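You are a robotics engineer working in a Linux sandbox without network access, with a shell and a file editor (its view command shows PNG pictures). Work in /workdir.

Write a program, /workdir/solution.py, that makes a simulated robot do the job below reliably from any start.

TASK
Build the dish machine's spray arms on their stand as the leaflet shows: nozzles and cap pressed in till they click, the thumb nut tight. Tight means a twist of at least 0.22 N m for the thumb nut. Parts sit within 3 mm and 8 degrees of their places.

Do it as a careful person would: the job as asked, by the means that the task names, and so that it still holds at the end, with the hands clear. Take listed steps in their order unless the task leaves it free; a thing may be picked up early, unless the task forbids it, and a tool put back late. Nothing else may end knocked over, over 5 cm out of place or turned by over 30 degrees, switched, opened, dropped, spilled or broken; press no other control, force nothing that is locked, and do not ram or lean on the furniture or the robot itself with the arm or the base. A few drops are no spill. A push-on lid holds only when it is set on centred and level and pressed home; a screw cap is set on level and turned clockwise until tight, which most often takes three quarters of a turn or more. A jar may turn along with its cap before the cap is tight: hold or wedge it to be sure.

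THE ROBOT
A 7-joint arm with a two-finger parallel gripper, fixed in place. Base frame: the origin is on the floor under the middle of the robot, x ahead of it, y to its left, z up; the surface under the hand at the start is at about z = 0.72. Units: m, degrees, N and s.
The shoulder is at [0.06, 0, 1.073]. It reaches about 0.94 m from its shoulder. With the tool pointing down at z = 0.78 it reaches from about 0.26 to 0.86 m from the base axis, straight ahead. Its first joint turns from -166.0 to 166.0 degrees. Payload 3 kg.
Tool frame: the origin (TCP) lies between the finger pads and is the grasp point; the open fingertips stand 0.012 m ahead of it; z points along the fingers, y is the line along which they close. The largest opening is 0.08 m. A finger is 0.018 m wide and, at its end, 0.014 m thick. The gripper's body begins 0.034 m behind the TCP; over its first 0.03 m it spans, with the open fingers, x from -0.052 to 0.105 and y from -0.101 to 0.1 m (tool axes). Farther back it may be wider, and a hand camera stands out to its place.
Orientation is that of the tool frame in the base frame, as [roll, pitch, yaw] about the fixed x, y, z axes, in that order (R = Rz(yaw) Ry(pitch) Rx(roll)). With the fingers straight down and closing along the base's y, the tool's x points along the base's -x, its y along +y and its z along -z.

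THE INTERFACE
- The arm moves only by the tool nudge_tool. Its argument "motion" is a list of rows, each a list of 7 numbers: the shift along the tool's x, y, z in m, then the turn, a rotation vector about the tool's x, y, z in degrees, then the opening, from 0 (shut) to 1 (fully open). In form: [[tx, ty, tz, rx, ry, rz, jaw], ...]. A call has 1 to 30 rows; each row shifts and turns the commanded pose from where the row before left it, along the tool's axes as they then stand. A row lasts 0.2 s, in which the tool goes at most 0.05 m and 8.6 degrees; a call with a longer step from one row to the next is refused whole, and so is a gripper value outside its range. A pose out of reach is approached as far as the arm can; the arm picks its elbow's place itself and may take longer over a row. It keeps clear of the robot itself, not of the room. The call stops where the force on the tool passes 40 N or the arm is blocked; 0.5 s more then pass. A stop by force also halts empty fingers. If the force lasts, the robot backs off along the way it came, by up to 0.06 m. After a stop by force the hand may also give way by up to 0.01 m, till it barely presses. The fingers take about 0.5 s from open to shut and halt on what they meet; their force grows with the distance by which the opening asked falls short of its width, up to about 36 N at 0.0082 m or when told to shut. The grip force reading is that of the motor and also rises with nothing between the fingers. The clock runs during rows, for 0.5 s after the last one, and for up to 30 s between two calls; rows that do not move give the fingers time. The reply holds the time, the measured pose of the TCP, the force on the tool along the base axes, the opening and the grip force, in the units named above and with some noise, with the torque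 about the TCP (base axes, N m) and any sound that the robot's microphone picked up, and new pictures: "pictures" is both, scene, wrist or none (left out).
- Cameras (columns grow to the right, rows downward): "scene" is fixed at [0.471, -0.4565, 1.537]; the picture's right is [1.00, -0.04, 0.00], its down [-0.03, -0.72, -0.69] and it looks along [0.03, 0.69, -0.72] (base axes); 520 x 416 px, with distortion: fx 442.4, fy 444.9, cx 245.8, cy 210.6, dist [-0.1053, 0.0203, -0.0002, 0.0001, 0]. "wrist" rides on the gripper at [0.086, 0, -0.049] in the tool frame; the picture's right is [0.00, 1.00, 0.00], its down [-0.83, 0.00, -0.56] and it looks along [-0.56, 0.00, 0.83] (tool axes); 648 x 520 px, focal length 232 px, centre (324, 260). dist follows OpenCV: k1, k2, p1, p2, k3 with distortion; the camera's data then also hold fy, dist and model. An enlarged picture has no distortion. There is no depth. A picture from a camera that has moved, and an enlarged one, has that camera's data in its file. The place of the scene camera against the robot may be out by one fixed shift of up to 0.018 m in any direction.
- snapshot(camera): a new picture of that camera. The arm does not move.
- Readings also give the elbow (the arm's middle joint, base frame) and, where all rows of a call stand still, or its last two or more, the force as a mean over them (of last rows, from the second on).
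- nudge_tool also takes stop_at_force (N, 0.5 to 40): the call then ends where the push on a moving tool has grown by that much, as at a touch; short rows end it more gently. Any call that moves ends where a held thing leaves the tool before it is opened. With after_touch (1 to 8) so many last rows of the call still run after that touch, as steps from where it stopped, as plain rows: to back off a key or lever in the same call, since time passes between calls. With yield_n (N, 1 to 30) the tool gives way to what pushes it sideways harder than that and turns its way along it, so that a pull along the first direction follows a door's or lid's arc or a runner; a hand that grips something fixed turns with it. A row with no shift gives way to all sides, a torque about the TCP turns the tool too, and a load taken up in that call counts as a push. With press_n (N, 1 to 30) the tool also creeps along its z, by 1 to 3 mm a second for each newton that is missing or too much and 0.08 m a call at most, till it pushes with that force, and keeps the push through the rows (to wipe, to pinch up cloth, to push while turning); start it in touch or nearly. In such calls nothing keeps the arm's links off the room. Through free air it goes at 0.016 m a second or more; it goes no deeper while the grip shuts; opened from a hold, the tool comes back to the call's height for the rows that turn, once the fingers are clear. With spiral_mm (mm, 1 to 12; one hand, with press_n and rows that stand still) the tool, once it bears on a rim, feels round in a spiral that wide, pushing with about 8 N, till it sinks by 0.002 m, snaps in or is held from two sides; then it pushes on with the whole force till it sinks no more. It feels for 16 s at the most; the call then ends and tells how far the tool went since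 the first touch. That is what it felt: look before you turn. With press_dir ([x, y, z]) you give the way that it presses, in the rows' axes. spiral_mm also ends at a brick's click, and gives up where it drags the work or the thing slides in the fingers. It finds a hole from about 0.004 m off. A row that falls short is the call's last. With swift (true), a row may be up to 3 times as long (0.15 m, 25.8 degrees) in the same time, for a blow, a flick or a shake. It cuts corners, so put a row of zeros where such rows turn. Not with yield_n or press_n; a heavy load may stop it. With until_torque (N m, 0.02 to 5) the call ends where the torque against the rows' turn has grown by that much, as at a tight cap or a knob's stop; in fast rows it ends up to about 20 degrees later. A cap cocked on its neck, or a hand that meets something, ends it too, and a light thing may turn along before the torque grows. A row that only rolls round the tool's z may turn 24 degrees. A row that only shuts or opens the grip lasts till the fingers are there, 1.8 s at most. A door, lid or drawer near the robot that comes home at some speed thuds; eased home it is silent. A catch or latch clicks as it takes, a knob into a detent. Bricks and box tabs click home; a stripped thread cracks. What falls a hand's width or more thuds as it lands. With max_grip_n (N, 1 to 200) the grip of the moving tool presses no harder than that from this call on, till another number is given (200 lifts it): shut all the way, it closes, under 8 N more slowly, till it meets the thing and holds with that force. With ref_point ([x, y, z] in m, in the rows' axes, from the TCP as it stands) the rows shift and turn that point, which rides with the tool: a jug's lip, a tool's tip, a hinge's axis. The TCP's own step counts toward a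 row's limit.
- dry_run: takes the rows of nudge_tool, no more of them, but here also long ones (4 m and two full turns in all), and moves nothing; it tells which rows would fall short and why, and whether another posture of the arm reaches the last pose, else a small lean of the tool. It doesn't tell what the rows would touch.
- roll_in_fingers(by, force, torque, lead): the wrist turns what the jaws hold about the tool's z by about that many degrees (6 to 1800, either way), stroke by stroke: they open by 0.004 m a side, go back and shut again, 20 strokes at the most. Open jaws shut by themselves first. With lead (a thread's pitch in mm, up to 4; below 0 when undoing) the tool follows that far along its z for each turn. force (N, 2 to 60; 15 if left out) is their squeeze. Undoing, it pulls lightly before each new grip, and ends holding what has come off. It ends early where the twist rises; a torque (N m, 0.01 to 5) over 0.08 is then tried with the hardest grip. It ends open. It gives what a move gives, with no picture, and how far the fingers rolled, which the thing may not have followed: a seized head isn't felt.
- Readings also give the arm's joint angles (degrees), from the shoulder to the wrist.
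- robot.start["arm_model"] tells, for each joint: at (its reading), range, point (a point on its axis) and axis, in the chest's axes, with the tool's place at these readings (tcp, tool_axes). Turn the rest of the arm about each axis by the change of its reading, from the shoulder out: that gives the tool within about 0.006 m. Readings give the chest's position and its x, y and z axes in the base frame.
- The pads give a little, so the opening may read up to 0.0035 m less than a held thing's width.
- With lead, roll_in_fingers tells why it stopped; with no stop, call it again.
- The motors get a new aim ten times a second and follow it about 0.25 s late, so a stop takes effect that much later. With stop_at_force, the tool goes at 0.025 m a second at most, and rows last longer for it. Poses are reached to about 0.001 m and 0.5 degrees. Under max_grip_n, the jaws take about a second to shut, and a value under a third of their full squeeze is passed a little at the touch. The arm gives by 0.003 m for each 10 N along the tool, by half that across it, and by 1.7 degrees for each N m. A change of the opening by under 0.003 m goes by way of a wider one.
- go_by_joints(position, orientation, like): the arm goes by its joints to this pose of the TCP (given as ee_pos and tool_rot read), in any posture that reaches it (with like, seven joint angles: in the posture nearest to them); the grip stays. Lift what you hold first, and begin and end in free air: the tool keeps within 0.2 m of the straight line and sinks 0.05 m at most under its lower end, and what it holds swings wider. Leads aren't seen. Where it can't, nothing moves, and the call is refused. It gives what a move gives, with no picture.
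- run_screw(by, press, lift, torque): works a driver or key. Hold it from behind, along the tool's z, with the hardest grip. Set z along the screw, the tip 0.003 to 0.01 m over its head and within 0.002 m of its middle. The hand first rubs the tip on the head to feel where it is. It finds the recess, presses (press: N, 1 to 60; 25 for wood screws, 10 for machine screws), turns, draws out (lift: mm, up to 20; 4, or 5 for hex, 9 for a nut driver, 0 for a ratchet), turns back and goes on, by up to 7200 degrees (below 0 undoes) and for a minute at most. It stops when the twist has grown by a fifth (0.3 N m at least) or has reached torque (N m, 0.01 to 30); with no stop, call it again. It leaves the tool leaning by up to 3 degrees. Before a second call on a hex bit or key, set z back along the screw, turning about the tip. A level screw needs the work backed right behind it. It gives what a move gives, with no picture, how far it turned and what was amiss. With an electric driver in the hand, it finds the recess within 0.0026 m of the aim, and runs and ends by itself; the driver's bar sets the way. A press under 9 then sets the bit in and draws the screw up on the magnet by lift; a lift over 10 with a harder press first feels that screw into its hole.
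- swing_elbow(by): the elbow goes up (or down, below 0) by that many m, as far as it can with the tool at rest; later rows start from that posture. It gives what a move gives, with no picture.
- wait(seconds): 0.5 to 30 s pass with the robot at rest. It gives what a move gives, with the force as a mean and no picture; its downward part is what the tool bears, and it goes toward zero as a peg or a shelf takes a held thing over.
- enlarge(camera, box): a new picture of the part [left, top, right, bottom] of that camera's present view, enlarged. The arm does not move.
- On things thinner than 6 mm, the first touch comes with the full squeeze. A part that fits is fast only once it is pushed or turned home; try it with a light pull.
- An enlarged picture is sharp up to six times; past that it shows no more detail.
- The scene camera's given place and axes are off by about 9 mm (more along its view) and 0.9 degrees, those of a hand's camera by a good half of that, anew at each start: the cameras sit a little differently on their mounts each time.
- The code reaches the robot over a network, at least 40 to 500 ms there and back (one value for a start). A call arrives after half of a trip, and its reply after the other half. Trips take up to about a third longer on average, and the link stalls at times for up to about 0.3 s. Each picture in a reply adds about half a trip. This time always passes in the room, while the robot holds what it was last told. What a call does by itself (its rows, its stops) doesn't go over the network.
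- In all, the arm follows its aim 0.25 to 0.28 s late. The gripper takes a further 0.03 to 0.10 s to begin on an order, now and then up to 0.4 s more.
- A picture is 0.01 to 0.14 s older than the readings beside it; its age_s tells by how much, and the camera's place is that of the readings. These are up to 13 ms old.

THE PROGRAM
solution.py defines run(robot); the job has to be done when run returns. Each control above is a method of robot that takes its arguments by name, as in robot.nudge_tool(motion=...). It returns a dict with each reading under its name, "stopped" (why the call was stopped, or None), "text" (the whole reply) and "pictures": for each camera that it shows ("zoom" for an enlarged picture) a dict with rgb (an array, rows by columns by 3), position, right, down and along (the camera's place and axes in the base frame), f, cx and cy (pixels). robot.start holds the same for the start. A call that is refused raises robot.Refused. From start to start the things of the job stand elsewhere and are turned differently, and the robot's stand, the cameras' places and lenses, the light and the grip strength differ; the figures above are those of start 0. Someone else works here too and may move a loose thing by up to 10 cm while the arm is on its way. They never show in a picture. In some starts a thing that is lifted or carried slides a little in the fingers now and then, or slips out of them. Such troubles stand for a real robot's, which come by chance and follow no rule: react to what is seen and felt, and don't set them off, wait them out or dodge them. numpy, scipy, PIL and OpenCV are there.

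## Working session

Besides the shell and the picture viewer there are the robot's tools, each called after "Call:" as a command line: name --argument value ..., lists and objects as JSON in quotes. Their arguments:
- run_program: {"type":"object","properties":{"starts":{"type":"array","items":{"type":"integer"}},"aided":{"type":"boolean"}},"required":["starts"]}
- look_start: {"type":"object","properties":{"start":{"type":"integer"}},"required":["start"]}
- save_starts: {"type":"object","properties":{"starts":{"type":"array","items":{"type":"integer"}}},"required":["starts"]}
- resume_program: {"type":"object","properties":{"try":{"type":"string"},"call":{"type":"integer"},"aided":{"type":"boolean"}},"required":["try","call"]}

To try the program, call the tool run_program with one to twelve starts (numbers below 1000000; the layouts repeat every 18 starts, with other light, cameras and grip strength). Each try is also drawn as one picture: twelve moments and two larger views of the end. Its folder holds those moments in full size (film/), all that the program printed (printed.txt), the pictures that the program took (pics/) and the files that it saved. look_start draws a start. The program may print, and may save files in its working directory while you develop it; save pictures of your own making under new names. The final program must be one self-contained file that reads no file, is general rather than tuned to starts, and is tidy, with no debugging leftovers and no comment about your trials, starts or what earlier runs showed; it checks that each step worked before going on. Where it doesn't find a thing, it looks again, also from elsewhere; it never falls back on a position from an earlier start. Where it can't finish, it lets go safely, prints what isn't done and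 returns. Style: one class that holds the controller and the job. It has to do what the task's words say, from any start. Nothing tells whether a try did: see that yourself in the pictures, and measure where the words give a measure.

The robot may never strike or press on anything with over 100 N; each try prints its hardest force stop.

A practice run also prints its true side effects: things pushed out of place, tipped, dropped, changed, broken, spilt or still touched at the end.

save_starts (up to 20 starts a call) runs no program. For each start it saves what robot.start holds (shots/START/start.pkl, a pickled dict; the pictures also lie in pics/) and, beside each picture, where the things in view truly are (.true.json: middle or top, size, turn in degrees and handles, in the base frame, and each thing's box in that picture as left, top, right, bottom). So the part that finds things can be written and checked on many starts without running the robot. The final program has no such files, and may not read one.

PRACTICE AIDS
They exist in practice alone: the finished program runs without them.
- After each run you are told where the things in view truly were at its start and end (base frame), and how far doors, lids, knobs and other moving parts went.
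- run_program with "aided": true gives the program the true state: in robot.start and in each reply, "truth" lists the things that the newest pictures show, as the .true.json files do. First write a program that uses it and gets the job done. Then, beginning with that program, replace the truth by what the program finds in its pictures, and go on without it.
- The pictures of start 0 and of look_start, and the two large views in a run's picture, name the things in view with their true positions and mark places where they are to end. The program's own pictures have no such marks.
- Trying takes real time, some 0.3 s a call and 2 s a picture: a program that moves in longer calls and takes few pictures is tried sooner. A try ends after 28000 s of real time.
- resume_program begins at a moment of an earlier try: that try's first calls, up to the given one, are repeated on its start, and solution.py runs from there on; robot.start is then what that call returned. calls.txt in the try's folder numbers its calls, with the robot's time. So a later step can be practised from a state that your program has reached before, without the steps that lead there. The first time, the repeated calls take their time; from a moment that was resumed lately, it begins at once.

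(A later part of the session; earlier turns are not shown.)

```bash
cd /workdir && cat src/20_vision.py src/30_find.py
```

```text
    # ---- Pictures and model fitting ----

    @staticmethod
    def view(picture):
        """A picture with its camera's pose, its edge tensor and its colour classes."""
        given = shift(*np.asarray(picture["position"]) * 1000)
        axes = np.array([picture["right"], picture["down"], picture["along"]]).T
        given[:3, :3] = Rotation.from_matrix(axes).as_matrix()
        rgb = np.ascontiguousarray(picture["rgb"], np.uint8)
        f, centre = picture["f"], np.array([picture["cx"], picture["cy"]]) - 0.5
        if "dist" in picture:
            lens = np.array([[f, 0, centre[0]], [0, picture["fy"], centre[1]], [0, 0, 1]])
            plain = np.array([[f, 0, centre[0]], [0, f, centre[1]], [0, 0, 1]])
            rgb = cv2.undistort(rgb, lens, np.array(picture["dist"], float), None, plain)
        level = cv2.GaussianBlur(np.log(rgb.astype(np.float32) + 40), (0, 0), 0.8)
        gx, gy = (cv2.Scharr(level, cv2.CV_32F, *d, scale=1 / 32) for d in ((1, 0), (0, 1)))
        tensor = np.dstack([(a * b) @ np.full(3, 1 / 3, np.float32)
                            for a, b in ((gx, gx), (gx, gy), (gy, gy))])
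        tensor = np.int16(tensor * PACKING / np.sqrt(tensor[..., :1] + tensor[..., 2:] + 1e-12))
        hue, saturation, value = cv2.split(cv2.cvtColor(rgb, cv2.COLOR_RGB2HSV))
        vivid = (saturation > 90) & (value > 45)
        classes = {RED: vivid & ((hue < 8) | (hue > 168)) & (saturation > 120),
                   YELLOW: vivid & (hue >= 11) & (hue < 38),
                   GREEN: vivid & (hue >= 45) & (hue < 88),
                   BLUE: vivid & (hue >= 98) & (hue < 130) & (saturation > 150),
                   BROWN: (saturation > 55) & (value > 45) & (hue < 15)}
        colours = np.uint8(np.select(list(classes.values()), list(classes), PLAIN))
        return Record(rgb=rgb, f=f, centre=centre, given=given, tensor=tensor, colours=colours,
                      pose=given, size=np.array(rgb.shape[1::-1]), free=np.ones(rgb.shape[:2], bool))

    def picture(self, point=None, radius=None):
        """A picture of the hand camera, enlarged to a radius around a point if these are given."""
        if radius is None:
            view = self.view(self.robot.snapshot(camera="wrist")["pictures"]["wrist"])
        else:
            self.lens.pose = self.tool @ self.mount @ self.camera_fix
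            pixel, depth = self.project(self.lens, point)
            size = self.lens.size
            half = size * np.clip(self.lens.f * radius / depth / size[1], 1 / 12, 0.48)
            pixel = np.clip(pixel, half, size - half)
            box = np.r_[pixel - half, pixel + half].round(1).tolist()
            view = self.view(self.robot.enlarge(camera="wrist", box=box)["pictures"]["zoom"])
        view.given[:3, 3] = (self.tool @ self.mount)[:3, 3]
        view.pose = view.given @ self.camera_fix
        free = np.ones(view.free.shape, np.uint8)
        finger = (FINGER + (0, self.width / 2, 0)) * (1.1, 1, 1.1)
        for part in (finger, finger * (1, -1, 1), block((-18, 18), (-101, 101), (-60, -33), 200)):
            pixels = self.project(view, apply(self.tool, part))[0]
            cv2.fillConvexPoly(free, cv2.convexHull(np.int32(np.clip(pixels, -2e4, 2e4))), 0)
        view.free = free > 0
        return view

    def look(self, point, radius, away, side=None, floor=0):
        """Takes the camera to a distance from a point, if wished on one side (a heading) of it."""
        stances = grid(np.arange(0, 360, 15), [-30, -15, 0, 15, 30])
        sight = shift(*turn("y", -20)[:3, 2] * -away - CAMERA)
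        poses = np.array([shift(*point) @ pointing(*stance) @ sight for stance in stances])
        poses[:, 2, 3] = np.maximum(poses[:, 2, 3], floor)
        joints, cost = self.postures(poses)
        cost += self.seconds(self.joints, joints) + (stances[:, 1] / 15) ** 2
        if side is not None:
            cost += abs((stances[:, 0] - side + 180) % 360 - 180) / 8
        free = (k for k in np.argsort(cost) if cost[k] < np.inf and self.clearance(joints[k], 80, 25) >= 25)
        any(self.travel(poses[k], joints[k]) for k in islice(free, 3))
        return self.picture(point, radius)

    def hidden(self, points, eye, part):
        """Which of the points lie behind other things than a part, as seen from an eye."""
        steps = np.arange(2, min(norm(eye - points[0]), 250), 3)
        probes = points[:, None] + unit(eye - points)[:, None] * steps[:, None]
        return (self.gaps(probes.reshape(-1, 3), 1, ignore=(part,)).reshape(len(points), -1) < 0.1).any(1)

    def unhidden(self, view, points, thing=None):
        """A view less the spots where these points of a thing lie behind other things."""
        pixels, depths = self.project(view, points)
        free, seen = np.uint8(view.free), np.flatnonzero(self.lookup(view.free, pixels))
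        for k in seen[self.hidden(points[seen], view.pose[:3, 3], thing)] if len(seen) else ():
            cv2.circle(free, tuple(map(int, pixels[k])), int(1 + 1.8 * view.f / depths[k]), 0, -1)
        return Record(**{**vars(view), "free": free > 0})

    @staticmethod
    def project(view, points):
        """Pixels and depths of points."""
        local = (points - view.pose[:3, 3]) @ view.pose[:3, :3]
        depth = np.maximum(local[..., 2:], 1)
        return view.centre + view.f * local[..., :2] / depth, depth[..., 0]

    @staticmethod
    def ground(view, pixels, height):
        """The points at a height that pixels show."""
        rays = np.insert((pixels - view.centre) / view.f, 2, 1, -1) @ view.pose[:3, :3].T
        return view.pose[:3, 3] + rays * (height - view.pose[2, 3]) / np.minimum(rays[..., 2:], -0.05)

    def sharpest(self, views, point, count):
        """The views that show a point in the finest detail, each from a place of its own."""
        def detail(view):
            pixels, depth = self.project(view, point + grid([-10, 10], [-10, 10], [0]))
            return view.f / depth[0] * self.lookup(view.free, pixels).mean() ** 2

        kept = []
        for view in sorted(filter(detail, views), key=detail, reverse=True):
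            if all(norm(view.pose[:3, 3] - other.pose[:3, 3]) > 10 for other in kept):
                kept.append(view)
        return kept[:2] + [view for view in kept[2:count] if detail(view) > 0.5 * detail(kept[0])]

    def coverage(self, model, pose, views):
        """The share of a model that lies within at least one of the views."""
        points = apply(pose, model.points)
        return np.any([self.lookup(view.free, self.project(view, points)[0]) for view in views], 0).mean()

    @staticmethod
    def lookup(image, pixels):
        """An image's values at pixels, zero outside it."""
        u, v = np.moveaxis(np.rint(pixels).astype(int), -1, 0)
        inside = (u > 1) & (v > 1) & (u < image.shape[1] - 2) & (v < image.shape[0] - 2)
        return image[v * inside, u * inside] * inside

    @staticmethod
    def strength(tensor, nx, ny):
        """How surely an edge with this normal is there, from 0 to 1, by a packed edge tensor."""
        packed = np.moveaxis(tensor, -1, 0).astype(np.float32, order="C") / PACKING
        xx, xy, yy = packed * (packed[0] + packed[2])
        across = np.maximum(xx * nx * nx + 2 * xy * nx * ny + yy * ny * ny, 0)
        excess = np.maximum(np.sqrt(across) - 1.5 * np.sqrt(np.maximum(xx + yy - across, 0)) - 0.002, 0)
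        return excess / (excess + 0.012)

    @staticmethod
    def visible(model, eye, fineness):
        """Which of a model's edge samples show from a point in its frame."""
        away = eye - model.middle
        key = (*np.rint(unit(away) * fineness).astype(int), int(fineness * model.size / norm(away) / 2))
        if key not in model.outlines:
            rays = unit(eye - model.points)
            left, right = (model.left * rays).sum(1) > 0, (model.right * rays).sum(1) > 0
            index = np.flatnonzero((left ^ right) | (model.sharp & left & right))
            starts = model.points[index] + 0.15 * (model.left[index] + model.right[index])
            steps = np.geomspace(0.8, 0.6 * model.size, 14)
            probes = starts[:, None] + rays[index, None] * steps[:, None]
            gaps = distance(model.solids, probes.reshape(-1, 3)).reshape(len(index), -1)
            model.outlines[key] = index[gaps.min(1) > -0.1]
        return model.outlines[key]

    def edges(self, model, pose, view, most=600):
        """A model's visible edge samples: points, their pixels, normals in the picture, depths."""
        eye = view.pose[:3, 3] - pose[:3, 3]
        spin = heading(eye @ pose[:3, :3])
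        pose = pose @ turn("z", spin - spin % model.period if model.period else spin)
        index = self.visible(model, eye @ pose[:3, :3], 40 if most > 100 else 8)
        if len(index) > most:
            index = index[np.linspace(0, len(index) - 1, most).astype(int)]
        points = apply(pose, model.points[index])
        pixels, depth = self.project(view, points)
        ahead = self.project(view, points + 0.1 * model.tangents[index] @ pose[:3, :3].T)[0]
        return points, pixels, unit(ahead - pixels)[:, ::-1] * (1, -1), depth

    def match(self, model, pose, view, reach):
        """For each edge sample in sight, the best edge of the picture within reach (mm) of it."""
        points, pixels, normals, depth = self.edges(model, pose, view)
        seen = self.lookup(view.free, pixels)
        if seen.sum() < 8:
            return None
        points, pixels, normals, depth = points[seen], pixels[seen], normals[seen], depth[seen]
        scale = view.f / depth
        span = np.maximum(reach * scale, 1.3)
        half = int(min(span.max(), 60)) + 2
        steps = np.arange(-half, half + 1)
        spots = (pixels[:, None] + normals[:, None] * steps[:, None]).astype(np.float32)
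        tensor = cv2.remap(view.tensor, spots, None, cv2.INTER_LINEAR)
        s = self.strength(tensor, normals[:, :1], normals[:, 1:])
        before, here, after = s[:, :-2], s[:, 1:-1], s[:, 2:]
        offset = steps[1:-1] + np.clip((after - before) / (4 * here - 2 * (before + after) + 1e-6), -0.5, 0.5)
        worth = here * (here >= before) * (here > after) * np.exp(-(offset / span[:, None]) ** 2)
        best = np.arange(len(points)), worth.argmax(1)
        slope = np.c_[normals, -(normals * (pixels - view.centre)).sum(1) / view.f] @ view.pose[:3, :3].T
        return Record(points=points, slope=slope, gap=offset[best] / scale, worth=worth[best],
                      scale=scale, span=span / scale)

    def fit(self, model, pose, views, reaches=REACHES, prior=None):
        """Moves a model onto the pictures' edges; returns its score and pose.

        prior is (pose, axes, spreads): how far, in these axes, it may shift and turn from that pose.
        """
        home, axes, spreads = prior or (pose, np.eye(3), (6, 6, 6, 20, 20, 20))
        spring = np.kron(np.eye(2), axes.T) / np.array(spreads, float)[:, None]
        for reach in reaches:
            found = [m for m in (self.match(model, pose, view, reach) for view in views) if m]
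            if not found:
                return 0.0, pose
            points, slope, gap, worth, scale, span = (
                np.concatenate([vars(m)[name] for m in found]) for name in vars(found[0]))
            middle = apply(pose, model.middle)
            rows = np.c_[slope, np.radians(np.cross(points - middle, slope))]
            drift = np.r_[middle - apply(home, model.middle), to_vector(pose @ inv(home))[3:]]
            step = np.zeros(6)
            for _ in range(4):
                weight = worth / (1 + ((gap - rows @ step) / (0.4 * span)) ** 2) / (0.1 + 2 / scale ** 2)
                step = np.linalg.solve(rows.T * weight @ rows + spring.T @ spring,
                                       rows.T * weight @ gap - spring.T @ spring @ drift)
            pose = shift(*middle) @ to_pose(step) @ shift(*-middle) @ pose
        return self.score(model, pose, views), pose

    def score(self, model, pose, views):
        """How well the pictures bear a model out at a pose, by edges and colour, from 0 to 1."""
        total = count = 0
        for view in views:
            found = self.match(model, pose, view, 0.5)
            if found:
                pixels = self.project(view, apply(pose, model.body))[0]
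                seen = self.lookup(view.free, pixels)
                share = np.mean(self.lookup(view.colours, pixels[seen]) == model.colour) if seen.any() else 1
                total += found.worth.sum() * min(1, share / (0.6 if model.colour == PLAIN else 0.25))
                count += len(found.worth)
        return total / max(count, 40)

    def edge_images(self, view):
        """How surely an edge is at each pixel, for eight directions."""
        return [np.uint8(self.strength(view.tensor, *np.float32((np.cos(a), np.sin(a)))) * 255)
                for a in np.arange(8) * np.pi / 8]

    def edge_maps(self, view, radius):
        """The strongest edges within radius pixels of each pixel; the maps last used are kept."""
        entry = next((e for e in self.maps if e.tensor is view.tensor and e.radius == radius), None)
        if not entry:
            disc = cv2.getStructuringElement(cv2.MORPH_ELLIPSE, (2 * radius + 1,) * 2)
            entry = Record(tensor=view.tensor, radius=radius, maps=np.array(
                [cv2.GaussianBlur(cv2.dilate(m, disc), (0, 0), radius / 2 + 1e-3) for m in self.edge_images(view)]))
        self.maps = [entry] + [e for e in self.maps if e is not entry][:11]
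        return entry.maps

    def scan(self, model, pose, offsets, views, tolerance):
        """The edge score of a model at a pose shifted by each of the offsets."""
        total, count = np.zeros(len(offsets)), np.zeros(len(offsets))
        middle = offsets.mean(0)
        pose, offsets = shift(*middle) @ pose, offsets - middle
        for view in views:
            points, _, normals, depth = self.edges(model, pose, view, 64)
            maps = self.edge_maps(view, int(np.ceil(1.5 ** np.rint(
                np.log(tolerance * view.f / max(depth.mean(), 60)) / np.log(1.5)) - 0.6)))
            way = np.rint(np.arctan2(normals[:, 1], normals[:, 0]) * 8 / np.pi).astype(int) % 8
            a = np.float32((points - view.pose[:3, 3]) @ view.pose[:3, :3]).T[:, None, :]
            b = np.float32(offsets @ view.pose[:3, :3]).T[:, :, None]
            zoom = np.float32(view.f) / np.maximum(a[2] + b[2], 1)
            u, v = (((a[i] + b[i]) * zoom + np.float32(view.centre[i] + 0.5)).astype(np.int32) for i in (0, 1))
            inside = (u >= 0) & (v >= 0) & (u < view.size[0]) & (v < view.size[1])
            flat = (v * int(view.size[0]) + u) * inside
            inside &= view.free.ravel()[flat]
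            total += (maps.ravel()[flat + way * view.free.size] * inside).sum(1)
            count += inside.sum(1)
        return total / 255 / np.maximum(count, 55)

    # ---- Finding things ----

    def plan_view(self, view, image, frame, half, step):
< truncated lines 254-391 >
...s)]:
            if all(norm(spot - other) > 14 for other in kept):
                kept.append(spot)
        return kept

    def support(self, points):
        """The height of the table or board under points."""
        heights = np.full(len(points), TABLE)
        for thing in self.things:
            if thing.kind in ("mat", "rack", "stand"):
                top = thing.model.solids[0].z[-1]
                local = apply(inv(thing.pose), points) * (1, 1, 0) + (0, 0, top - 2)
                over = (abs(local) < thing.model.high).all(1)
                over[over] = distance(thing.model.solids, local[over]) < -1.4
                heights[over] = TABLE + top
        return heights

    def attitudes(self, kind, fallen):
        """The ways in which a part may rest, each with the leaning ways that an edge under it allows."""
        model = SHAPES[kind]
        spins = [turn("z", a) for a in range(0, model.period or 1, 15)]
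        downhill = heading(self.thing("mat").pose[:3, 0]) + np.arange(0, 360, 45)
        leans = [turn("z", a) @ turn("y", tilt) @ turn("z", -a) for a, tilt in grid(downhill, [11, 17, 24])]
        if kind in NOZZLES or kind == "cap":
            fallen, leans = True, []
        ways = [(spin, [lean @ spin for lean in leans]) for spin in spins]
        if fallen:
            ways += [(spin @ turn("x", 180), []) for spin in spins if kind not in REVERSIBLE]
            sides = grid(range(0, 360, 20), *(([82, 100, 120], [0, 45]) if kind == "hub" else ([90], [0])))
            ways += [(turn("z", yaw) @ turn("y", tilt) @ turn("z", spin), []) for yaw, tilt, spin in sides]
        return ways

    def identify(self, spot, kinds, views, fallen):
        """Scores, kinds and poses of parts that may explain what the views show at a spot."""
        corner = np.r_[spot[:2] - 100, 0]
        floor = self.support(corner + grid(range(201), range(201), [0])).reshape(201, 201)

        def resting(model, attitude, places):
            points = apply(attitude, model.points - model.middle)
            points = points[points[:, 2] < points[:, 2].min() + 12][::4]
            cells = np.rint(places[:, None, :2] + points[:, :2] - corner[:2]).astype(int)
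            return np.c_[places[:, :2], (floor[cells[..., 0], cells[..., 1]] - points[:, 2]).max(1)]

        found, around = [], spot + grid(range(-16, 17, 2), range(-16, 17, 2), [0])
        colours = [self.lookup(view.colours, self.project(view, around)[0]) for view in views]
        for kind in kinds:
            model = SHAPES[kind]
            if not any(np.mean(seen == model.colour) > 0.04 for seen in colours):
                continue
            places = around if model.size < 40 else spot + grid(range(-30, 31, 3), range(-30, 31, 3), [0])
            for level, leaning in self.attitudes(kind, fallen):
                flat = resting(model, level, places)
                for attitude in [level] + leaning * bool(np.ptp(flat[:, 2]) > 1):
                    middles = resting(model, attitude, places)
                    middles = middles[(middles[:, 2] < flat[:, 2] - 1) | (attitude is level)]
                    if len(middles):
                        pose = attitude @ shift(*-model.middle)
                        scores = self.scan(model, pose, middles, views, 1.2 if model.size < 40 else 1.6)
                        found.append((scores.max(), kind, shift(*middles[scores.argmax()]) @ pose))
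        return self.refined(found, views, LOOSE)

    def identify_freely(self, spot, kind, views):
        """Scores, kinds and poses of a part near a spot, whatever it rests on and however it is turned."""
        model, found, views = SHAPES[kind], [], self.sharpest(views, spot, 2)
        across = np.linspace(-0.42, 0.42, 17) * model.size
        middles = spot + grid(across, across, range(-8, 9, 4))
        for tilt in range(0, 91 if kind in REVERSIBLE else 181, 18):
            yaws = np.linspace(0, 360, int(1 + 19 * np.sin(np.radians(tilt))), endpoint=False)
            for yaw, spin in grid(yaws, range(0, model.period or 1, 30)):
                pose = turn("z", yaw) @ turn("y", tilt) @ turn("z", spin) @ shift(*-model.middle)
                scores = self.scan(model, pose, middles, views, model.size / 30)
                found.append((scores.max(), kind, shift(*middles[scores.argmax()]) @ pose))
        return self.refined(found, views, (4, 4, 4, 12, 12, 12))

    def refined(self, found, views, spreads):
        """The best of some rough finds, fitted to the views."""
        fits = []
        for rough, kind, pose in sorted(found, key=lambda f: -f[0]):
            if rough > 0.3 and len(fits) < 8 and sum(f[1] == kind for f in fits) < 4:
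                reaches = (SHAPES[kind].size / 18,) * 2 + REACHES
                score, pose = self.fit(SHAPES[kind], pose, views, reaches, (pose, np.eye(3), spreads))
                fits.append((score * self.coverage(SHAPES[kind], pose, views) ** 2, kind, pose))
        return fits

    def confirmed(self, kind, pose, views):
        """Whether views from two places each show a thing at a pose."""
        return sum(self.score(SHAPES[kind], pose, [view]) > 0.45 for view in self.sharpest(views, pose[:3, 3], 3)) > 1

    def credible(self, score, kind, pose, views):
        """Whether a find stands up: a part on its side has so plain an outline that two views must show it."""
        if abs(pose[2, 2]) > 0.7 or (SHAPES[kind].size < 40 and score > 0.55):
            return score > 0.42
        return self.confirmed(kind, pose, views)

    def discover(self, views, fallen=False):
        """Looks in the views for the small parts whose places are not known."""
        for height in (16, 72, 19):
            missing = SMALL_PARTS - Counter(thing.kind for thing in self.things)
            kinds = [kind for kind in missing if SHAPES[kind].high[2] > height - 10]
            found, misses = [], 0
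            for spot in self.novelties(views, height) if kinds else ():
                if misses < 14 and not any(f[0] > 0.45 and self.covers(*f[1:], spot[None], 6) for f in found):
                    patch = spot + grid(range(-30, 31, 3), range(-30, 31, 3), [0])
                    patch[:, 2] = self.support(patch) + height - 6
                    near = [self.unhidden(view, patch) for view in self.sharpest(views, spot, 3)]
                    fits = [f for f in self.identify(spot, kinds, near, fallen) if self.credible(*f, near)]
                    misses = 0 if any(f[0] > 0.45 for f in fits) else misses + 1
                    found += fits
            for score, kind, pose in sorted(found, key=lambda f: -f[0]):
                if missing[kind] and self.vacant(kind, pose):
                    self.add(kind, self.rested(kind, pose), score)
                    missing[kind] -= 1

    def rummage(self, kind, wide, views):
        """Looks for a part that may lie on other things; two views must show it, and something must bear it."""
        model = SHAPES[kind]
        if kind in SMALL_PARTS:
            fits = [fit for height in (25, 45, 65) for spot in self.novelties(views, height)[:4]
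                    for fit in self.identify_freely(spot, kind, views)]
        else:
            fits = [self.find_long(kind, wide, rises) for rises in ([0], range(0, 73, 12))]
        for score, *_, pose in sorted((f for f in fits if f[0] > 0.42), key=lambda f: -f[0]):
            if self.confirmed(kind, pose, views) and abs(self.gaps(apply(pose, model.points), 5).min()) < 4:
                self.add(kind, self.rested(kind, pose), score)
                return

    @staticmethod
    def covers(kind, pose, points, margin):
        """Whether a thing, grown by a margin, takes in a good share of these points."""
        solids = [s for s in SHAPES[kind].solids if kind not in SMALL_PARTS or not s.hollow]
        return (distance(solids, apply(inv(pose), points)) < margin).mean() > 0.1

    def vacant(self, kind, pose, part=None):
        """Whether no known thing, but for a part, is in the way of one of this kind at a pose."""
        body = apply(pose, SHAPES[kind].body)
        return not any(self.covers(t.kind, t.pose, body, -1) for t in self.things if t is not part)

    def rested(self, kind, pose):
        """A part's measured pose, set on the table or board that bears it, and level if it is nearly so."""
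        model = SHAPES[kind]
        middle = apply(pose, model.middle)
        if kind in REVERSIBLE and pose[2, 2] < 0:
            pose = pose @ turn("x", 180)
        points = apply(pose, model.points)
        if (points[:, 2] - self.support(points)).min() > 6:
            return pose
        downhill, tilt = turn("z", heading(pose[:3, 2])), angle(pose[:3, 2], UP)
        spin = heading((inv(downhill @ turn("y", tilt)) @ pose)[:3, 0]) if model.period else 0
        even = np.ptp(self.support(points)) == 0
        if abs((tilt + 45) % 90 - 45) < (9 if model.size < 40 else 5 if kind in SMALL_PARTS else 12 * even):
            tilt = 90 * round(tilt / 90)
        pose = shift(*middle) @ downhill @ turn("y", tilt) @ turn("z", spin) @ shift(*-model.middle)
        points = apply(pose, model.points)
        return shift(0, 0, np.clip((self.support(points) - points[:, 2]).max(), -3, 3)) @ pose

    def refit(self, thing, views, spreads, reaches=REACHES, detail=None):
        """Measures a thing, or a detail of it, near its known pose; tells whether the views show it there."""
        model = detail or thing.model
        views = [self.unhidden(view, self.edges(model, thing.pose, view)[0], thing) for view in views]
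        score, pose = self.fit(model, thing.pose, views, reaches, (thing.pose, np.eye(3), spreads))
        thing.score = score
        if score > SEEN:
            thing.pose = pose
        return score > SEEN

    def examine(self, part, view):
        """Measures a loose part in a close view, whichever way it lies; tells whether it is there."""
        small = part.kind in SMALL_PARTS
        fits = self.identify(apply(part.pose, part.model.middle), [part.kind], [view], True) if small else []
        fits.append(self.fit(part.model, part.pose, [view], REACHES if small else WIDE_REACHES,
                             (part.pose, np.eye(3), LOOSE)))
        for *_, pose in sorted(fits, key=lambda f: -f[0]):
            if self.vacant(part.kind, pose, part):
                part.pose = self.rested(part.kind, pose)
                break
        level = abs((angle(part.pose[:3, 2], UP) + 45) % 90 - 45) < 0.1
        there = self.refit(part, [view], (3, 3, 0.02, 0.02, 0.02, 10) if level else (3, 3, 0.2, 4, 4, 10))
        part.pose = self.rested(part.kind, part.pose)
        return there and (part.score > 0.47 or not small)

    def seek(self, kind, views):
        """The pose of a large thing; more pictures, from elsewhere, join the views until it shows."""
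        find = self.find_board if kind in ("rack", "mat") else self.find_long
        bearings = [20, -90, 90, -45, 0, 45]
        while True:
            score, pose = find(kind, views)
            if score > SEEN + 0.025 * len(bearings):
                return pose
            if not bearings:
                raise RuntimeError(f"the {kind} is nowhere to be seen")
            views.append(self.look(apply(turn("z", bearings.pop()), [520, 0, TABLE]), None, 440, floor=HIGH))

    def survey(self):
        """Looks over the table, calibrates the hand camera and finds the things; tells whether it could."""
        del self.things[1:]
        wide = [self.view(self.robot.start["pictures"]["scene"]), self.picture()]
        mat, rack = (self.seek(kind, wide)[:3, 3] for kind in ("mat", "rack"))
        row = shift(*(mat + rack) / 2) @ turn("z", heading(rack - mat))
        wide, close, sights = [], [], []
        self.lookouts = apply(row, grid([-420, -140, 140, 420], [0], [0]))
        for point in self.lookouts:
            wide.append(self.look(point, None, 440, heading(-row[:3, 1] * (row[:2, 1] @ row[:2, 3])), HIGH))
            close += [self.picture(point + across * row[:3, 1], 185) for across in (-115, 115)]
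            if norm(point - rack) < 500:
                sights.append(self.picture(rack, 175))
        rack = self.add("rack", self.seek("rack", wide))
        sides = heading(self.tool[:3, 0]) + np.array([90, 160, 80]) * np.sign(self.joints[6] + 45.01)
        sights.append(self.look(rack.pose[:3, 3], 185, 400, sides[0], HIGH))
        self.calibrate(sights, rack, wide + close + sights)
        for kind in ("leaflet", "stand"):
            self.add(kind, self.seek(kind, wide))
        sights += [self.look(rack.pose[:3, 3], 145, 215, side) for side in sides[1:]]
        views = wide + close + sights
        if not self.calibrate(sights, rack, views):
            return False
        for kind in ("mat", "wash arm", "rinse arm"):
            self.add(kind, self.seek(kind, wide))
        for thing in self.things[2:]:
            self.refit(thing, views, LOOSE if thing.kind in GRIPS else LEVEL, WIDE_REACHES)
            if thing.kind in GRIPS:
                thing.pose = self.rested(thing.kind, thing.pose)
        self.discover(views)
        return True

    def loose(self, kind):
        return [thing for thing in self.things if thing.kind == kind and not thing.fitted]

    def lose(self, part):
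        """Forgets where a part is, but for the spot where a search for it should begin."""
        self.things = [thing for thing in self.things if thing is not part]
        self.last_seen = np.r_[part.pose[:2, 3], TABLE]
        self.held = None

    def search(self, kind, count=1):
        """Looks for so many parts of a kind: where one was lost, over the table, round the stand, from elsewhere."""
        points = [self.last_seen, *sorted(self.lookouts, key=lambda point: norm(point - self.last_seen))]
        stand = self.thing("stand").pose
        far = [(point, 340, heading(-point) + side) for side, point in product((0, -55, 55), points)]
        near = [(apply(stand, spot), 230, heading(spot[1] * stand[:3, 1])) for spot in grid([-120, 120], [-45, 45], [0])]
        for point, away, bearing in far[:len(points)] + near + far[len(points):]:
            if len(self.loose(kind)) >= count:
                return
            wide, close = [], []
            for side in (-40, 40):
                wide.append(self.look(point, None, away, bearing + side))
                close += [self.picture(point + k * away * self.tool[:3, 1], 0.47 * away) for k in (-0.26, 0.26)]
            for thing in [part for small in SMALL_PARTS for part in self.loose(small)]:
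                if self.coverage(thing.model, thing.pose, close) == 1:
                    if self.refit(thing, self.sharpest(close, thing.pose[:3, 3], 2), LOOSE):
                        thing.pose = self.rested(thing.kind, thing.pose)
                    else:
                        self.lose(thing)
            self.discover(wide + close, True)
            if len(self.loose(kind)) < count:
                self.rummage(kind, wide, wide + close)
```

```bash
cd /workdir && sed -n 1,145p src/30_find.py
```

```text
    # ---- Finding things ----

    def plan_view(self, view, image, frame, half, step):
        """An image of a view as seen square on a frame's xy plane, with the points that it shows."""
        x, y = np.meshgrid(*(np.arange(-h, h + step / 2, step) for h in half))
        points = apply(frame, np.dstack([x, y, 0 * x]))
        return cv2.remap(image, np.float32(self.project(view, points)[0]), None, cv2.INTER_LINEAR), points

    def find_board(self, kind, views):
        """The score and pose of the rack or the mat, from the patch of its colour that fits its size best."""
        model, found = SHAPES[kind], []
        for view in views:
            mask, points = self.plan_view(view, np.uint8((view.colours == model.colour) & view.free),
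                                          shift(300, 0, TABLE + model.high[2]), (700, 1000), 3)
            mask = cv2.morphologyEx(mask, cv2.MORPH_CLOSE, np.ones((21, 21), np.uint8))
            for contour in cv2.findContours(mask, cv2.RETR_EXTERNAL, cv2.CHAIN_APPROX_SIMPLE)[0]:
                if cv2.contourArea(contour) * 9 > model.high[0] * model.high[1]:
                    middle, sides, yaw = cv2.minAreaRect(np.float32(points[contour[:, 0, 1], contour[:, 0, 0], :2]))
                    misfit = norm(np.sort(sides)[::-1] / 2 / model.high[:2] - 1)
                    yaw += 90 * (sides[0] < sides[1])
                    found.append((1 - 2 * misfit, shift(*middle, TABLE) @ turn("z", yaw)))
        return max(found, key=lambda f: f[0], default=(0.0, None))

    def on_table(self, points):
        """Which of the points lie over the part of the table that the work takes up."""
        return norm((points[:, None] - self.lookouts)[..., :2], axis=2).min(1) < 400

    def find_long(self, kind, views, rises=(0,)):
        """The score and pose of a long thing, sought along straight edges whose ends are raised by so much."""
        model, leaning = SHAPES[kind], kind == "leaflet"
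        bar = model.solids[0]
        length, width = bar.outline.max(0)
        top = 5 if leaning else bar.z[1]
        ends = self.lines(views, TABLE + top + np.array(rises)) - top * UP
        spans = norm(ends[:, 1] - ends[:, 0], axis=1)
        untried, found = (0.4 * length < spans) & (spans < 2.1 * length), []
        while untried.any():
            k = np.argmax(spans * untried)
            along = ends[k, 1] - ends[k, 0]
            line = shift(*ends[k].mean(0)) @ turn("z", heading(along)) @ turn("y", angle(along, UP) - 90)
            if leaning and line[:2, 1] @ line[:2, 3] < 0:
                line = line @ turn("z", 180)
            untried[untried] = (abs(apply(inv(line), ends[untried])) > (1.5 * length, 3, 3)).any((1, 2))
            play = length - spans[k] / 2 + 12
            sides = np.add.outer([-width, width], [-3, 0, 3]).ravel()
            offsets = grid(np.arange(-play, play, 3), sides, [0, 6]) @ line[:3, :3].T
            scores = self.scan(model, line, offsets, views, 2.5)
            found.append((scores.max(), shift(*offsets[scores.argmax()]) @ line))
        spreads = (8, 8, 4, 8, 8, 5) if "arm" in kind else (8, 8, 0.3, 0.1, 0.1, 5)
        fits = []
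        for _, pose in sorted(found, key=lambda f: -f[0])[:5]:
            home = pose if "arm" in kind else shift(0, 0, TABLE - pose[2, 3]) @ pose
            score, pose = self.fit(model, pose, views, WIDE_REACHES, (home, np.eye(3), spreads))
            fits.append((score * min(1, self.coverage(model, pose, views) / 0.7), pose))
        return max(fits, key=lambda f: f[0], default=(0.0, None))

    def lines(self, views, heights):
        """The ends of straight edges that no known thing explains; two views must agree where heights vary."""
        ends, masks = [], []
        for view in views:
            found = cv2.createLineSegmentDetector().detect(np.ascontiguousarray(view.rgb[..., 0]))[0]
            pixels = np.zeros((1, 2, 2)) if found is None else found.reshape(-1, 2, 2)
            ends.append(self.ground(view, pixels, grid(heights, heights)[:, None, :, None]).reshape(-1, 2, 3))
            unknown = self.unexplained(view)
            masks.append(cv2.polylines(0 * unknown, np.int32(pixels + 0.5), False, 1, 5) * unknown)
        points = np.linspace(*np.vstack(ends).transpose(1, 0, 2), 11)
        seen = sum(self.lookup(mask, self.project(view, points)[0]).mean(0) > 0.6 for view, mask in zip(views, masks))
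        return np.vstack(ends)[(seen > (len(heights) > 1)) & self.on_table(points[5])]

    def rack_holes(self, view, rack):
        """The rack's open holes in a view: where they are on the rack, and their pixels."""
        model = SHAPES["rack"]
        offsets = grid(range(-24, 25, 3), range(-24, 25, 3), [0])
        turned = [rack @ turn("z", a) for a in (-6, -3, 0, 3, 6)]
        scores = np.array([self.scan(model, pose, offsets, [view], 3.5) for pose in turned])
        i, j = np.unravel_index(scores.argmax(), scores.shape)
        pose = self.fit(model, shift(*offsets[j]) @ turned[i], [view], WIDE_REACHES)[1]
        rows = []
        for hole in RACK_HOLES:
            patch, points = self.plan_view(view, view.rgb[..., 1] * view.free, pose @ shift(*hole), (10, 10), 0.25)
            rim = norm(points - apply(pose, hole), axis=2) > 8.5
            dark = np.clip((0.88 - patch / max(np.median(patch[rim]), 1)) / 0.2, 0, 1)
            if dark[rim].mean() < 0.01 and 55 < dark.sum() / 16 < 150:
                rows.append(np.r_[hole, self.project(view, np.tensordot(dark, points, 2) / dark.sum())[0]])
        return np.reshape(rows, (-1, 5))

    def calibrate(self, sights, rack, views):
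        """Finds how the hand camera sits on its mount from sights of the rack; tells whether it could."""
        sights = [(view, self.rack_holes(view, rack.pose)) for view in sights]
        sights = [(view, holes) for view, holes in sights if len(holes) >= 5]

        def misses(x):
            pose, rows = rack.pose @ to_pose(np.r_[x[6:9], 0, 0, x[9]]), [x[:3] / 30, x[3:6] / 3, x[8:9] * 3]
            for view, holes in sights:
                view.pose = view.given @ to_pose(x[:6])
                rows.append((self.project(view, apply(pose, holes[:, :3]))[0] - holes[:, 3:]).ravel())
            return np.concatenate(rows)

        best = least_squares(misses, np.zeros(10), loss="soft_l1", f_scale=0.4)
        good = len(sights) >= 3 and np.percentile(abs(best.fun), 80) < 1.0
        if good:
            self.camera_fix = to_pose(best.x[:6])
            rack.pose = rack.pose @ to_pose(np.r_[best.x[6:8], 0, 0, 0, best.x[9]])
        for view in views:
            view.pose = view.given @ self.camera_fix
        return good

    def unexplained(self, view):
        """The mask of a view less the known things; of those that may bear parts, only the edges."""
        mask = np.uint8(view.free)
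        for thing in self.things:
            if thing.kind in ("rack", "mat", "stand", "wash arm", "rinse arm"):
                _, pixels, _, depths = self.edges(thing.model, thing.pose, view, 2000)
                for pixel, depth in zip(np.clip(pixels, -99, 999), np.maximum(depths, 60)):
                    cv2.circle(mask, tuple(map(int, pixel)), int(2 + 2 * view.f / depth), 0, -1)
            elif thing is not self.held:
                pixels, depths = self.project(view, apply(thing.pose, thing.model.points))
                if (depths > 10).sum() > 2:
                    hull = cv2.convexHull(np.int32(pixels[depths > 10]))
                    cv2.polylines(cv2.fillConvexPoly(mask, hull, 0), [hull], True, 0, 5)
        return mask

    def novelties(self, views, height):
        """Spots at a height where the views show a small closed outline that no known thing explains."""
        spots, maps = [], []
        for view in views:
            unknown = self.unexplained(view)
            scale = view.f / norm(self.ground(view, view.size / 2, TABLE) - view.pose[:3, 3])
            window = np.ones((int(14 * scale) * 2 + 1,) * 2, np.uint8)
            ways = [cv2.dilate(cv2.blur(edges * unknown, (3, 3)), window) for edges in self.edge_images(view)]
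            closed = np.sort(ways, 0)[:4].mean(0) / 255
            worth = cv2.GaussianBlur(closed, (0, 0), 4 * scale) - 0.5 * cv2.blur(closed, (int(130 * scale),) * 2)
            peaks = (worth == cv2.dilate(worth, window)) & (worth > 0.25)
            spots.append(self.ground(view, np.argwhere(peaks)[:, ::-1], TABLE + height))
            maps.append(worth * view.free)
        spots, kept = np.concatenate(spots), []
        pixels = [self.project(view, spots)[0] for view in views]
        worth = (sum(map(self.lookup, maps, pixels))
                 / (sum(map(self.lookup, [view.free for view in views], pixels)) + 0.7))
        spots = spots[np.argsort(-worth)]
        for spot in spots[self.on_table(spots)]:
            if all(norm(spot - other) > 14 for other in kept):
                kept.append(spot)
        return kept
```

```bash
cd /workdir && cat src/40_plan.py
```

```text
    # ---- Planning holds ----

    def cheapest(self, options, judge):
        """The cheapest option whose tool pose the arm reaches; judge tells an option's further risk."""
        options = [option for option in options if option.pose[2, 2] < -0.4]
        if not options:
            return None
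        for option, joints, strain in zip(options, *self.postures(np.array([o.pose for o in options]))):
            option.joints = joints
            option.risk = strain + sum(max(25 - apart(bad, option.pose), 0) for bad in self.mishaps)
            option.cost += option.risk + self.seconds(self.joints, joints) / 2
        best = Record(cost=np.inf)
        for option in sorted(options, key=lambda o: o.cost):
            if option.cost < best.cost - 0.5:
                risk = judge(option)
                option.risk, option.cost = option.risk + risk, option.cost + risk
                best = min(best, option, key=lambda o: o.cost)
        return best if best.cost < np.inf else None

    @staticmethod
    def spins(part):
        """The turns about its axis that leave a part as it is."""
        return [turn("z", a) for a in range(0, 360, part.model.period or 15)]

    def picking(self, part, pose, onward, cramped=False):
        """The best way to take a part at a pose; onward plans what is to follow with a grip.

        A cramped part may be held off the pads' middle, and be turned a little by the shutting fingers.
        """
        followers = {}

        def judge(option):
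            width, across = option.grip.width, option.pose[:3, 1]
            option.back = unit(UP - across * across[2])
            if self.clearance(option.joints, width, 1, part) < 0.7:
                return np.inf
            costs = {}
            for opening in (width + 14, width + 9, width + 5):
                if self.clearance(option.joints, opening, 1, part) >= 0.7:
                    gap = self.clearance(option.joints, opening, 7, part, np.outer([6, 18, 34, HOVER], option.back))
                    costs[opening] = 40 / gap + 40 / (opening - width) - 8.5 if gap > 1 else np.inf
                    if gap > 6:
                        break
            if min(costs.values(), default=np.inf) == np.inf:
                return np.inf
            option.opening = min(costs, key=costs.get)
            if id(option.grip) not in followers:
                followers[id(option.grip)] = onward(option.grip)
            option.onward = followers[id(option.grip)]
            hover = shift(*HOVER * option.back) @ option.pose
            if not option.onward or all(s.cut_off or s.rise < 100 for s in self.stations(hover, option.joints)):
                return np.inf
            hidden = self.hidden(apply(pose, part.model.body[:20]), apply(hover, CAMERA), part).mean()
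            return costs[option.opening] + option.onward.risk + 10 * hidden

        holds = [Record(width=hold.width, cost=hold.cost, pose=hold.pose @ shift(x))
                 for hold in GRIPS[part.kind] for x in ((-4.5, 0, 4.5) if cramped else (0,))]
        middle = shift(*apply(pose, part.model.middle))
        skews = (-20, 0, 20) if cramped and abs(pose[2, 2]) < 0.5 else (0,)
        turned = [(abs(skew), middle @ turn("z", skew) @ inv(middle) @ pose @ spin)
                  for skew, spin in product(skews, self.spins(part))]
        options = (Record(part=part, rest=pose, grip=hold, cost=hold.cost + cost, pose=at @ hold.pose)
                   for hold, (cost, at) in product(holds, turned))
        return self.cheapest([option for option in options if abs(option.pose[2, 1]) < 0.5
                              and apply(option.pose, PALM)[:, 2].min() > TABLE + 2], judge)

    def seat(self, step):
        return self.thing(step.base).pose @ step.seat

    def placing(self, step, part, grip, slack=0.0):
        """The best way to bring a part to its seat with a grip, and how high above it to let go."""
        seat = self.seat(step)

        def judge(option):
            def gap(*lifts):
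                return self.clearance(option.joints, grip.width + 8, 7, part, np.outer(lifts, UP))

            option.lift, spare = step.drop + slack, gap(step.drop + slack) - 1
            while spare > 0.2 and option.lift > 0:
                option.lift = max(option.lift - spare, 0)
                spare = gap(option.lift) - 1
            room = gap(*option.lift + np.array([6, 20, 40])) if spare > -0.1 else 0
            if room < 2:
                return np.inf
            eye = apply(option.pose, CAMERA) + (step.depth + 15) * UP
            hidden = self.hidden(apply(seat, grid([-8, 8], [-8, 8], [step.depth + 1])), eye, part).mean()
            return 40 / room - 5.7 + 20 * hidden + option.lift / 5

        return self.cheapest([Record(spin=spin, cost=0.0, pose=seat @ spin @ grip.pose)
                              for spin in self.spins(part)], judge)

    def laying(self, step, part, grip, usable):
        """The best way to lay a part on the rack or the mat; usable notes the poses from which it can be fitted."""
        model = part.model

        def lying(spot, attitude):
            pose = attitude @ shift(*-model.middle)
            return shift(*spot - UP * apply(pose, model.points)[:, 2].min()) @ pose

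        def judge(option):
            if (self.clearance(option.joints, grip.width + 8, 1, part) < 0.7
                    or self.clearance(option.joints, grip.width + 8, 7, part, np.outer([8, 25], UP)) < 6):
                return np.inf
            key = option.rest.tobytes()
            if key not in usable:
                usable[key] = self.picking(part, option.rest, lambda other: self.placing(step, part, other))
            return 0 if usable[key] else DETOUR

        side, steepest = 100 if part.kind == "hub" else 90, 110 if model.high[2] > 2 * model.high[0] else 100
        options, cornerwise = [], turn("z", -45 * (abs(grip.pose[0, 1]) > 0.5))
        for board in (self.thing("rack"), self.thing("mat")):
            spots = apply(board.pose, grid([-52, 0, 52], [-26, 26], [board.model.high[2]]))
            spot = min(spots, key=lambda place: self.crowding(place, part))
            for yaw, tilt, spin in grid(range(0, 360, 30), [0, side, steepest, 180], [0, 180]):
                held, rest = (lying(spot, turn("z", yaw) @ turn("y", a) @ cornerwise)
                              for a in (tilt, side if tilt % 180 else tilt))
                pose = shift(0, 0, 0.5) @ held @ turn("z", spin) @ grip.pose
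                options.append(Record(rest=rest, pose=pose, cost=tilt / 10))
        return self.cheapest(options, judge)

    def crowding(self, spot, part):
        """How closely the things that could be in the hand's way, but for a part, stand round a spot."""
        return sum((10 + norm((apply(t.pose, t.model.points) - spot)[:, :2], axis=1).min()) ** -2
                   for t in self.things if t.kind not in ("rack", "mat") and t is not part)

    def pushing(self, part):
        """The best way to push a part into the open with the shut fingers."""
        def judge(option):
            option.backs = 10 * UP - np.outer([0, 15, 30, HOVER], option.pose[:3, 2])
            shifts = np.r_[option.backs, np.outer(np.linspace(0, 1, 5), option.way), option.backs + option.way]
            gap = self.clearance(option.joints, 0, 7, part, shifts)
            return 40 / gap - 5.7 if gap > 1 else np.inf

        points, middle = apply(part.pose, part.model.points), apply(part.pose, part.model.middle)
        fingers, options = np.r_[FINGER, FINGER * (1, -1, 1)], []
        for bearing in range(0, 360, 20):
            top = shift(*middle[:2], points[norm((points - middle)[:, :2], axis=1) < 20, 2].max()) @ turn("z", bearing)
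            way = 40 * top[:3, 0]
            gain = np.log(self.crowding(middle, part) / self.crowding(middle + way, part))
            swept = np.concatenate([points + way * k / 8 + UP for k in range(1, 9)])
            if gain < 0.1 or self.gaps(swept, 1, ignore=(part,)).min() < -2:
                continue
            for yaw, tilt, side, depth in grid(range(0, 360, 90), range(-45, 46, 15), [-7, 0, 7], [3.5, 7]):
                pose = top @ shift(0, side, -depth) @ pointing(yaw, tilt) @ shift(9 * np.sign(tilt), 0, -FINGERTIP)
                while distance(part.model.solids, apply(inv(part.pose) @ pose, fingers)).min() < 2:
                    pose = shift(*-way / 20) @ pose
                options.append(Record(pose=pose, way=way, cost=abs(tilt) / 5 + abs(side) - 2 * depth - 10 * gain))
        return self.cheapest(options, judge)

    def plan(self, step, parts, aside=False):
        """The best way to take one of the parts: to its seat, or else (or if asked) to a better place."""
        plans = []
        for cramped, onward in product((False, True), (self.placing, partial(self.laying, usable={}))[aside:]):
            plans += filter(None, (self.picking(p, p.pose, partial(onward, step, p), cramped) for p in parts))
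            if any(plan.onward.risk < DETOUR for plan in plans):
                break
        return min(plans, key=lambda plan: plan.cost, default=None)

    def hardship(self, part, steps=()):
        """How hard a loose part is to take once these steps are done."""
        things = self.things
        self.things = [t for t in things if t.fitted or t is part or all(t.kind != s.kind for s in steps)]
        for step in steps:
            self.add(step.kind, self.seat(step))
        plan = self.picking(part, part.pose, lambda grip: Record(risk=0.0))
        self.things = things
        return plan.cost if plan else np.inf
```

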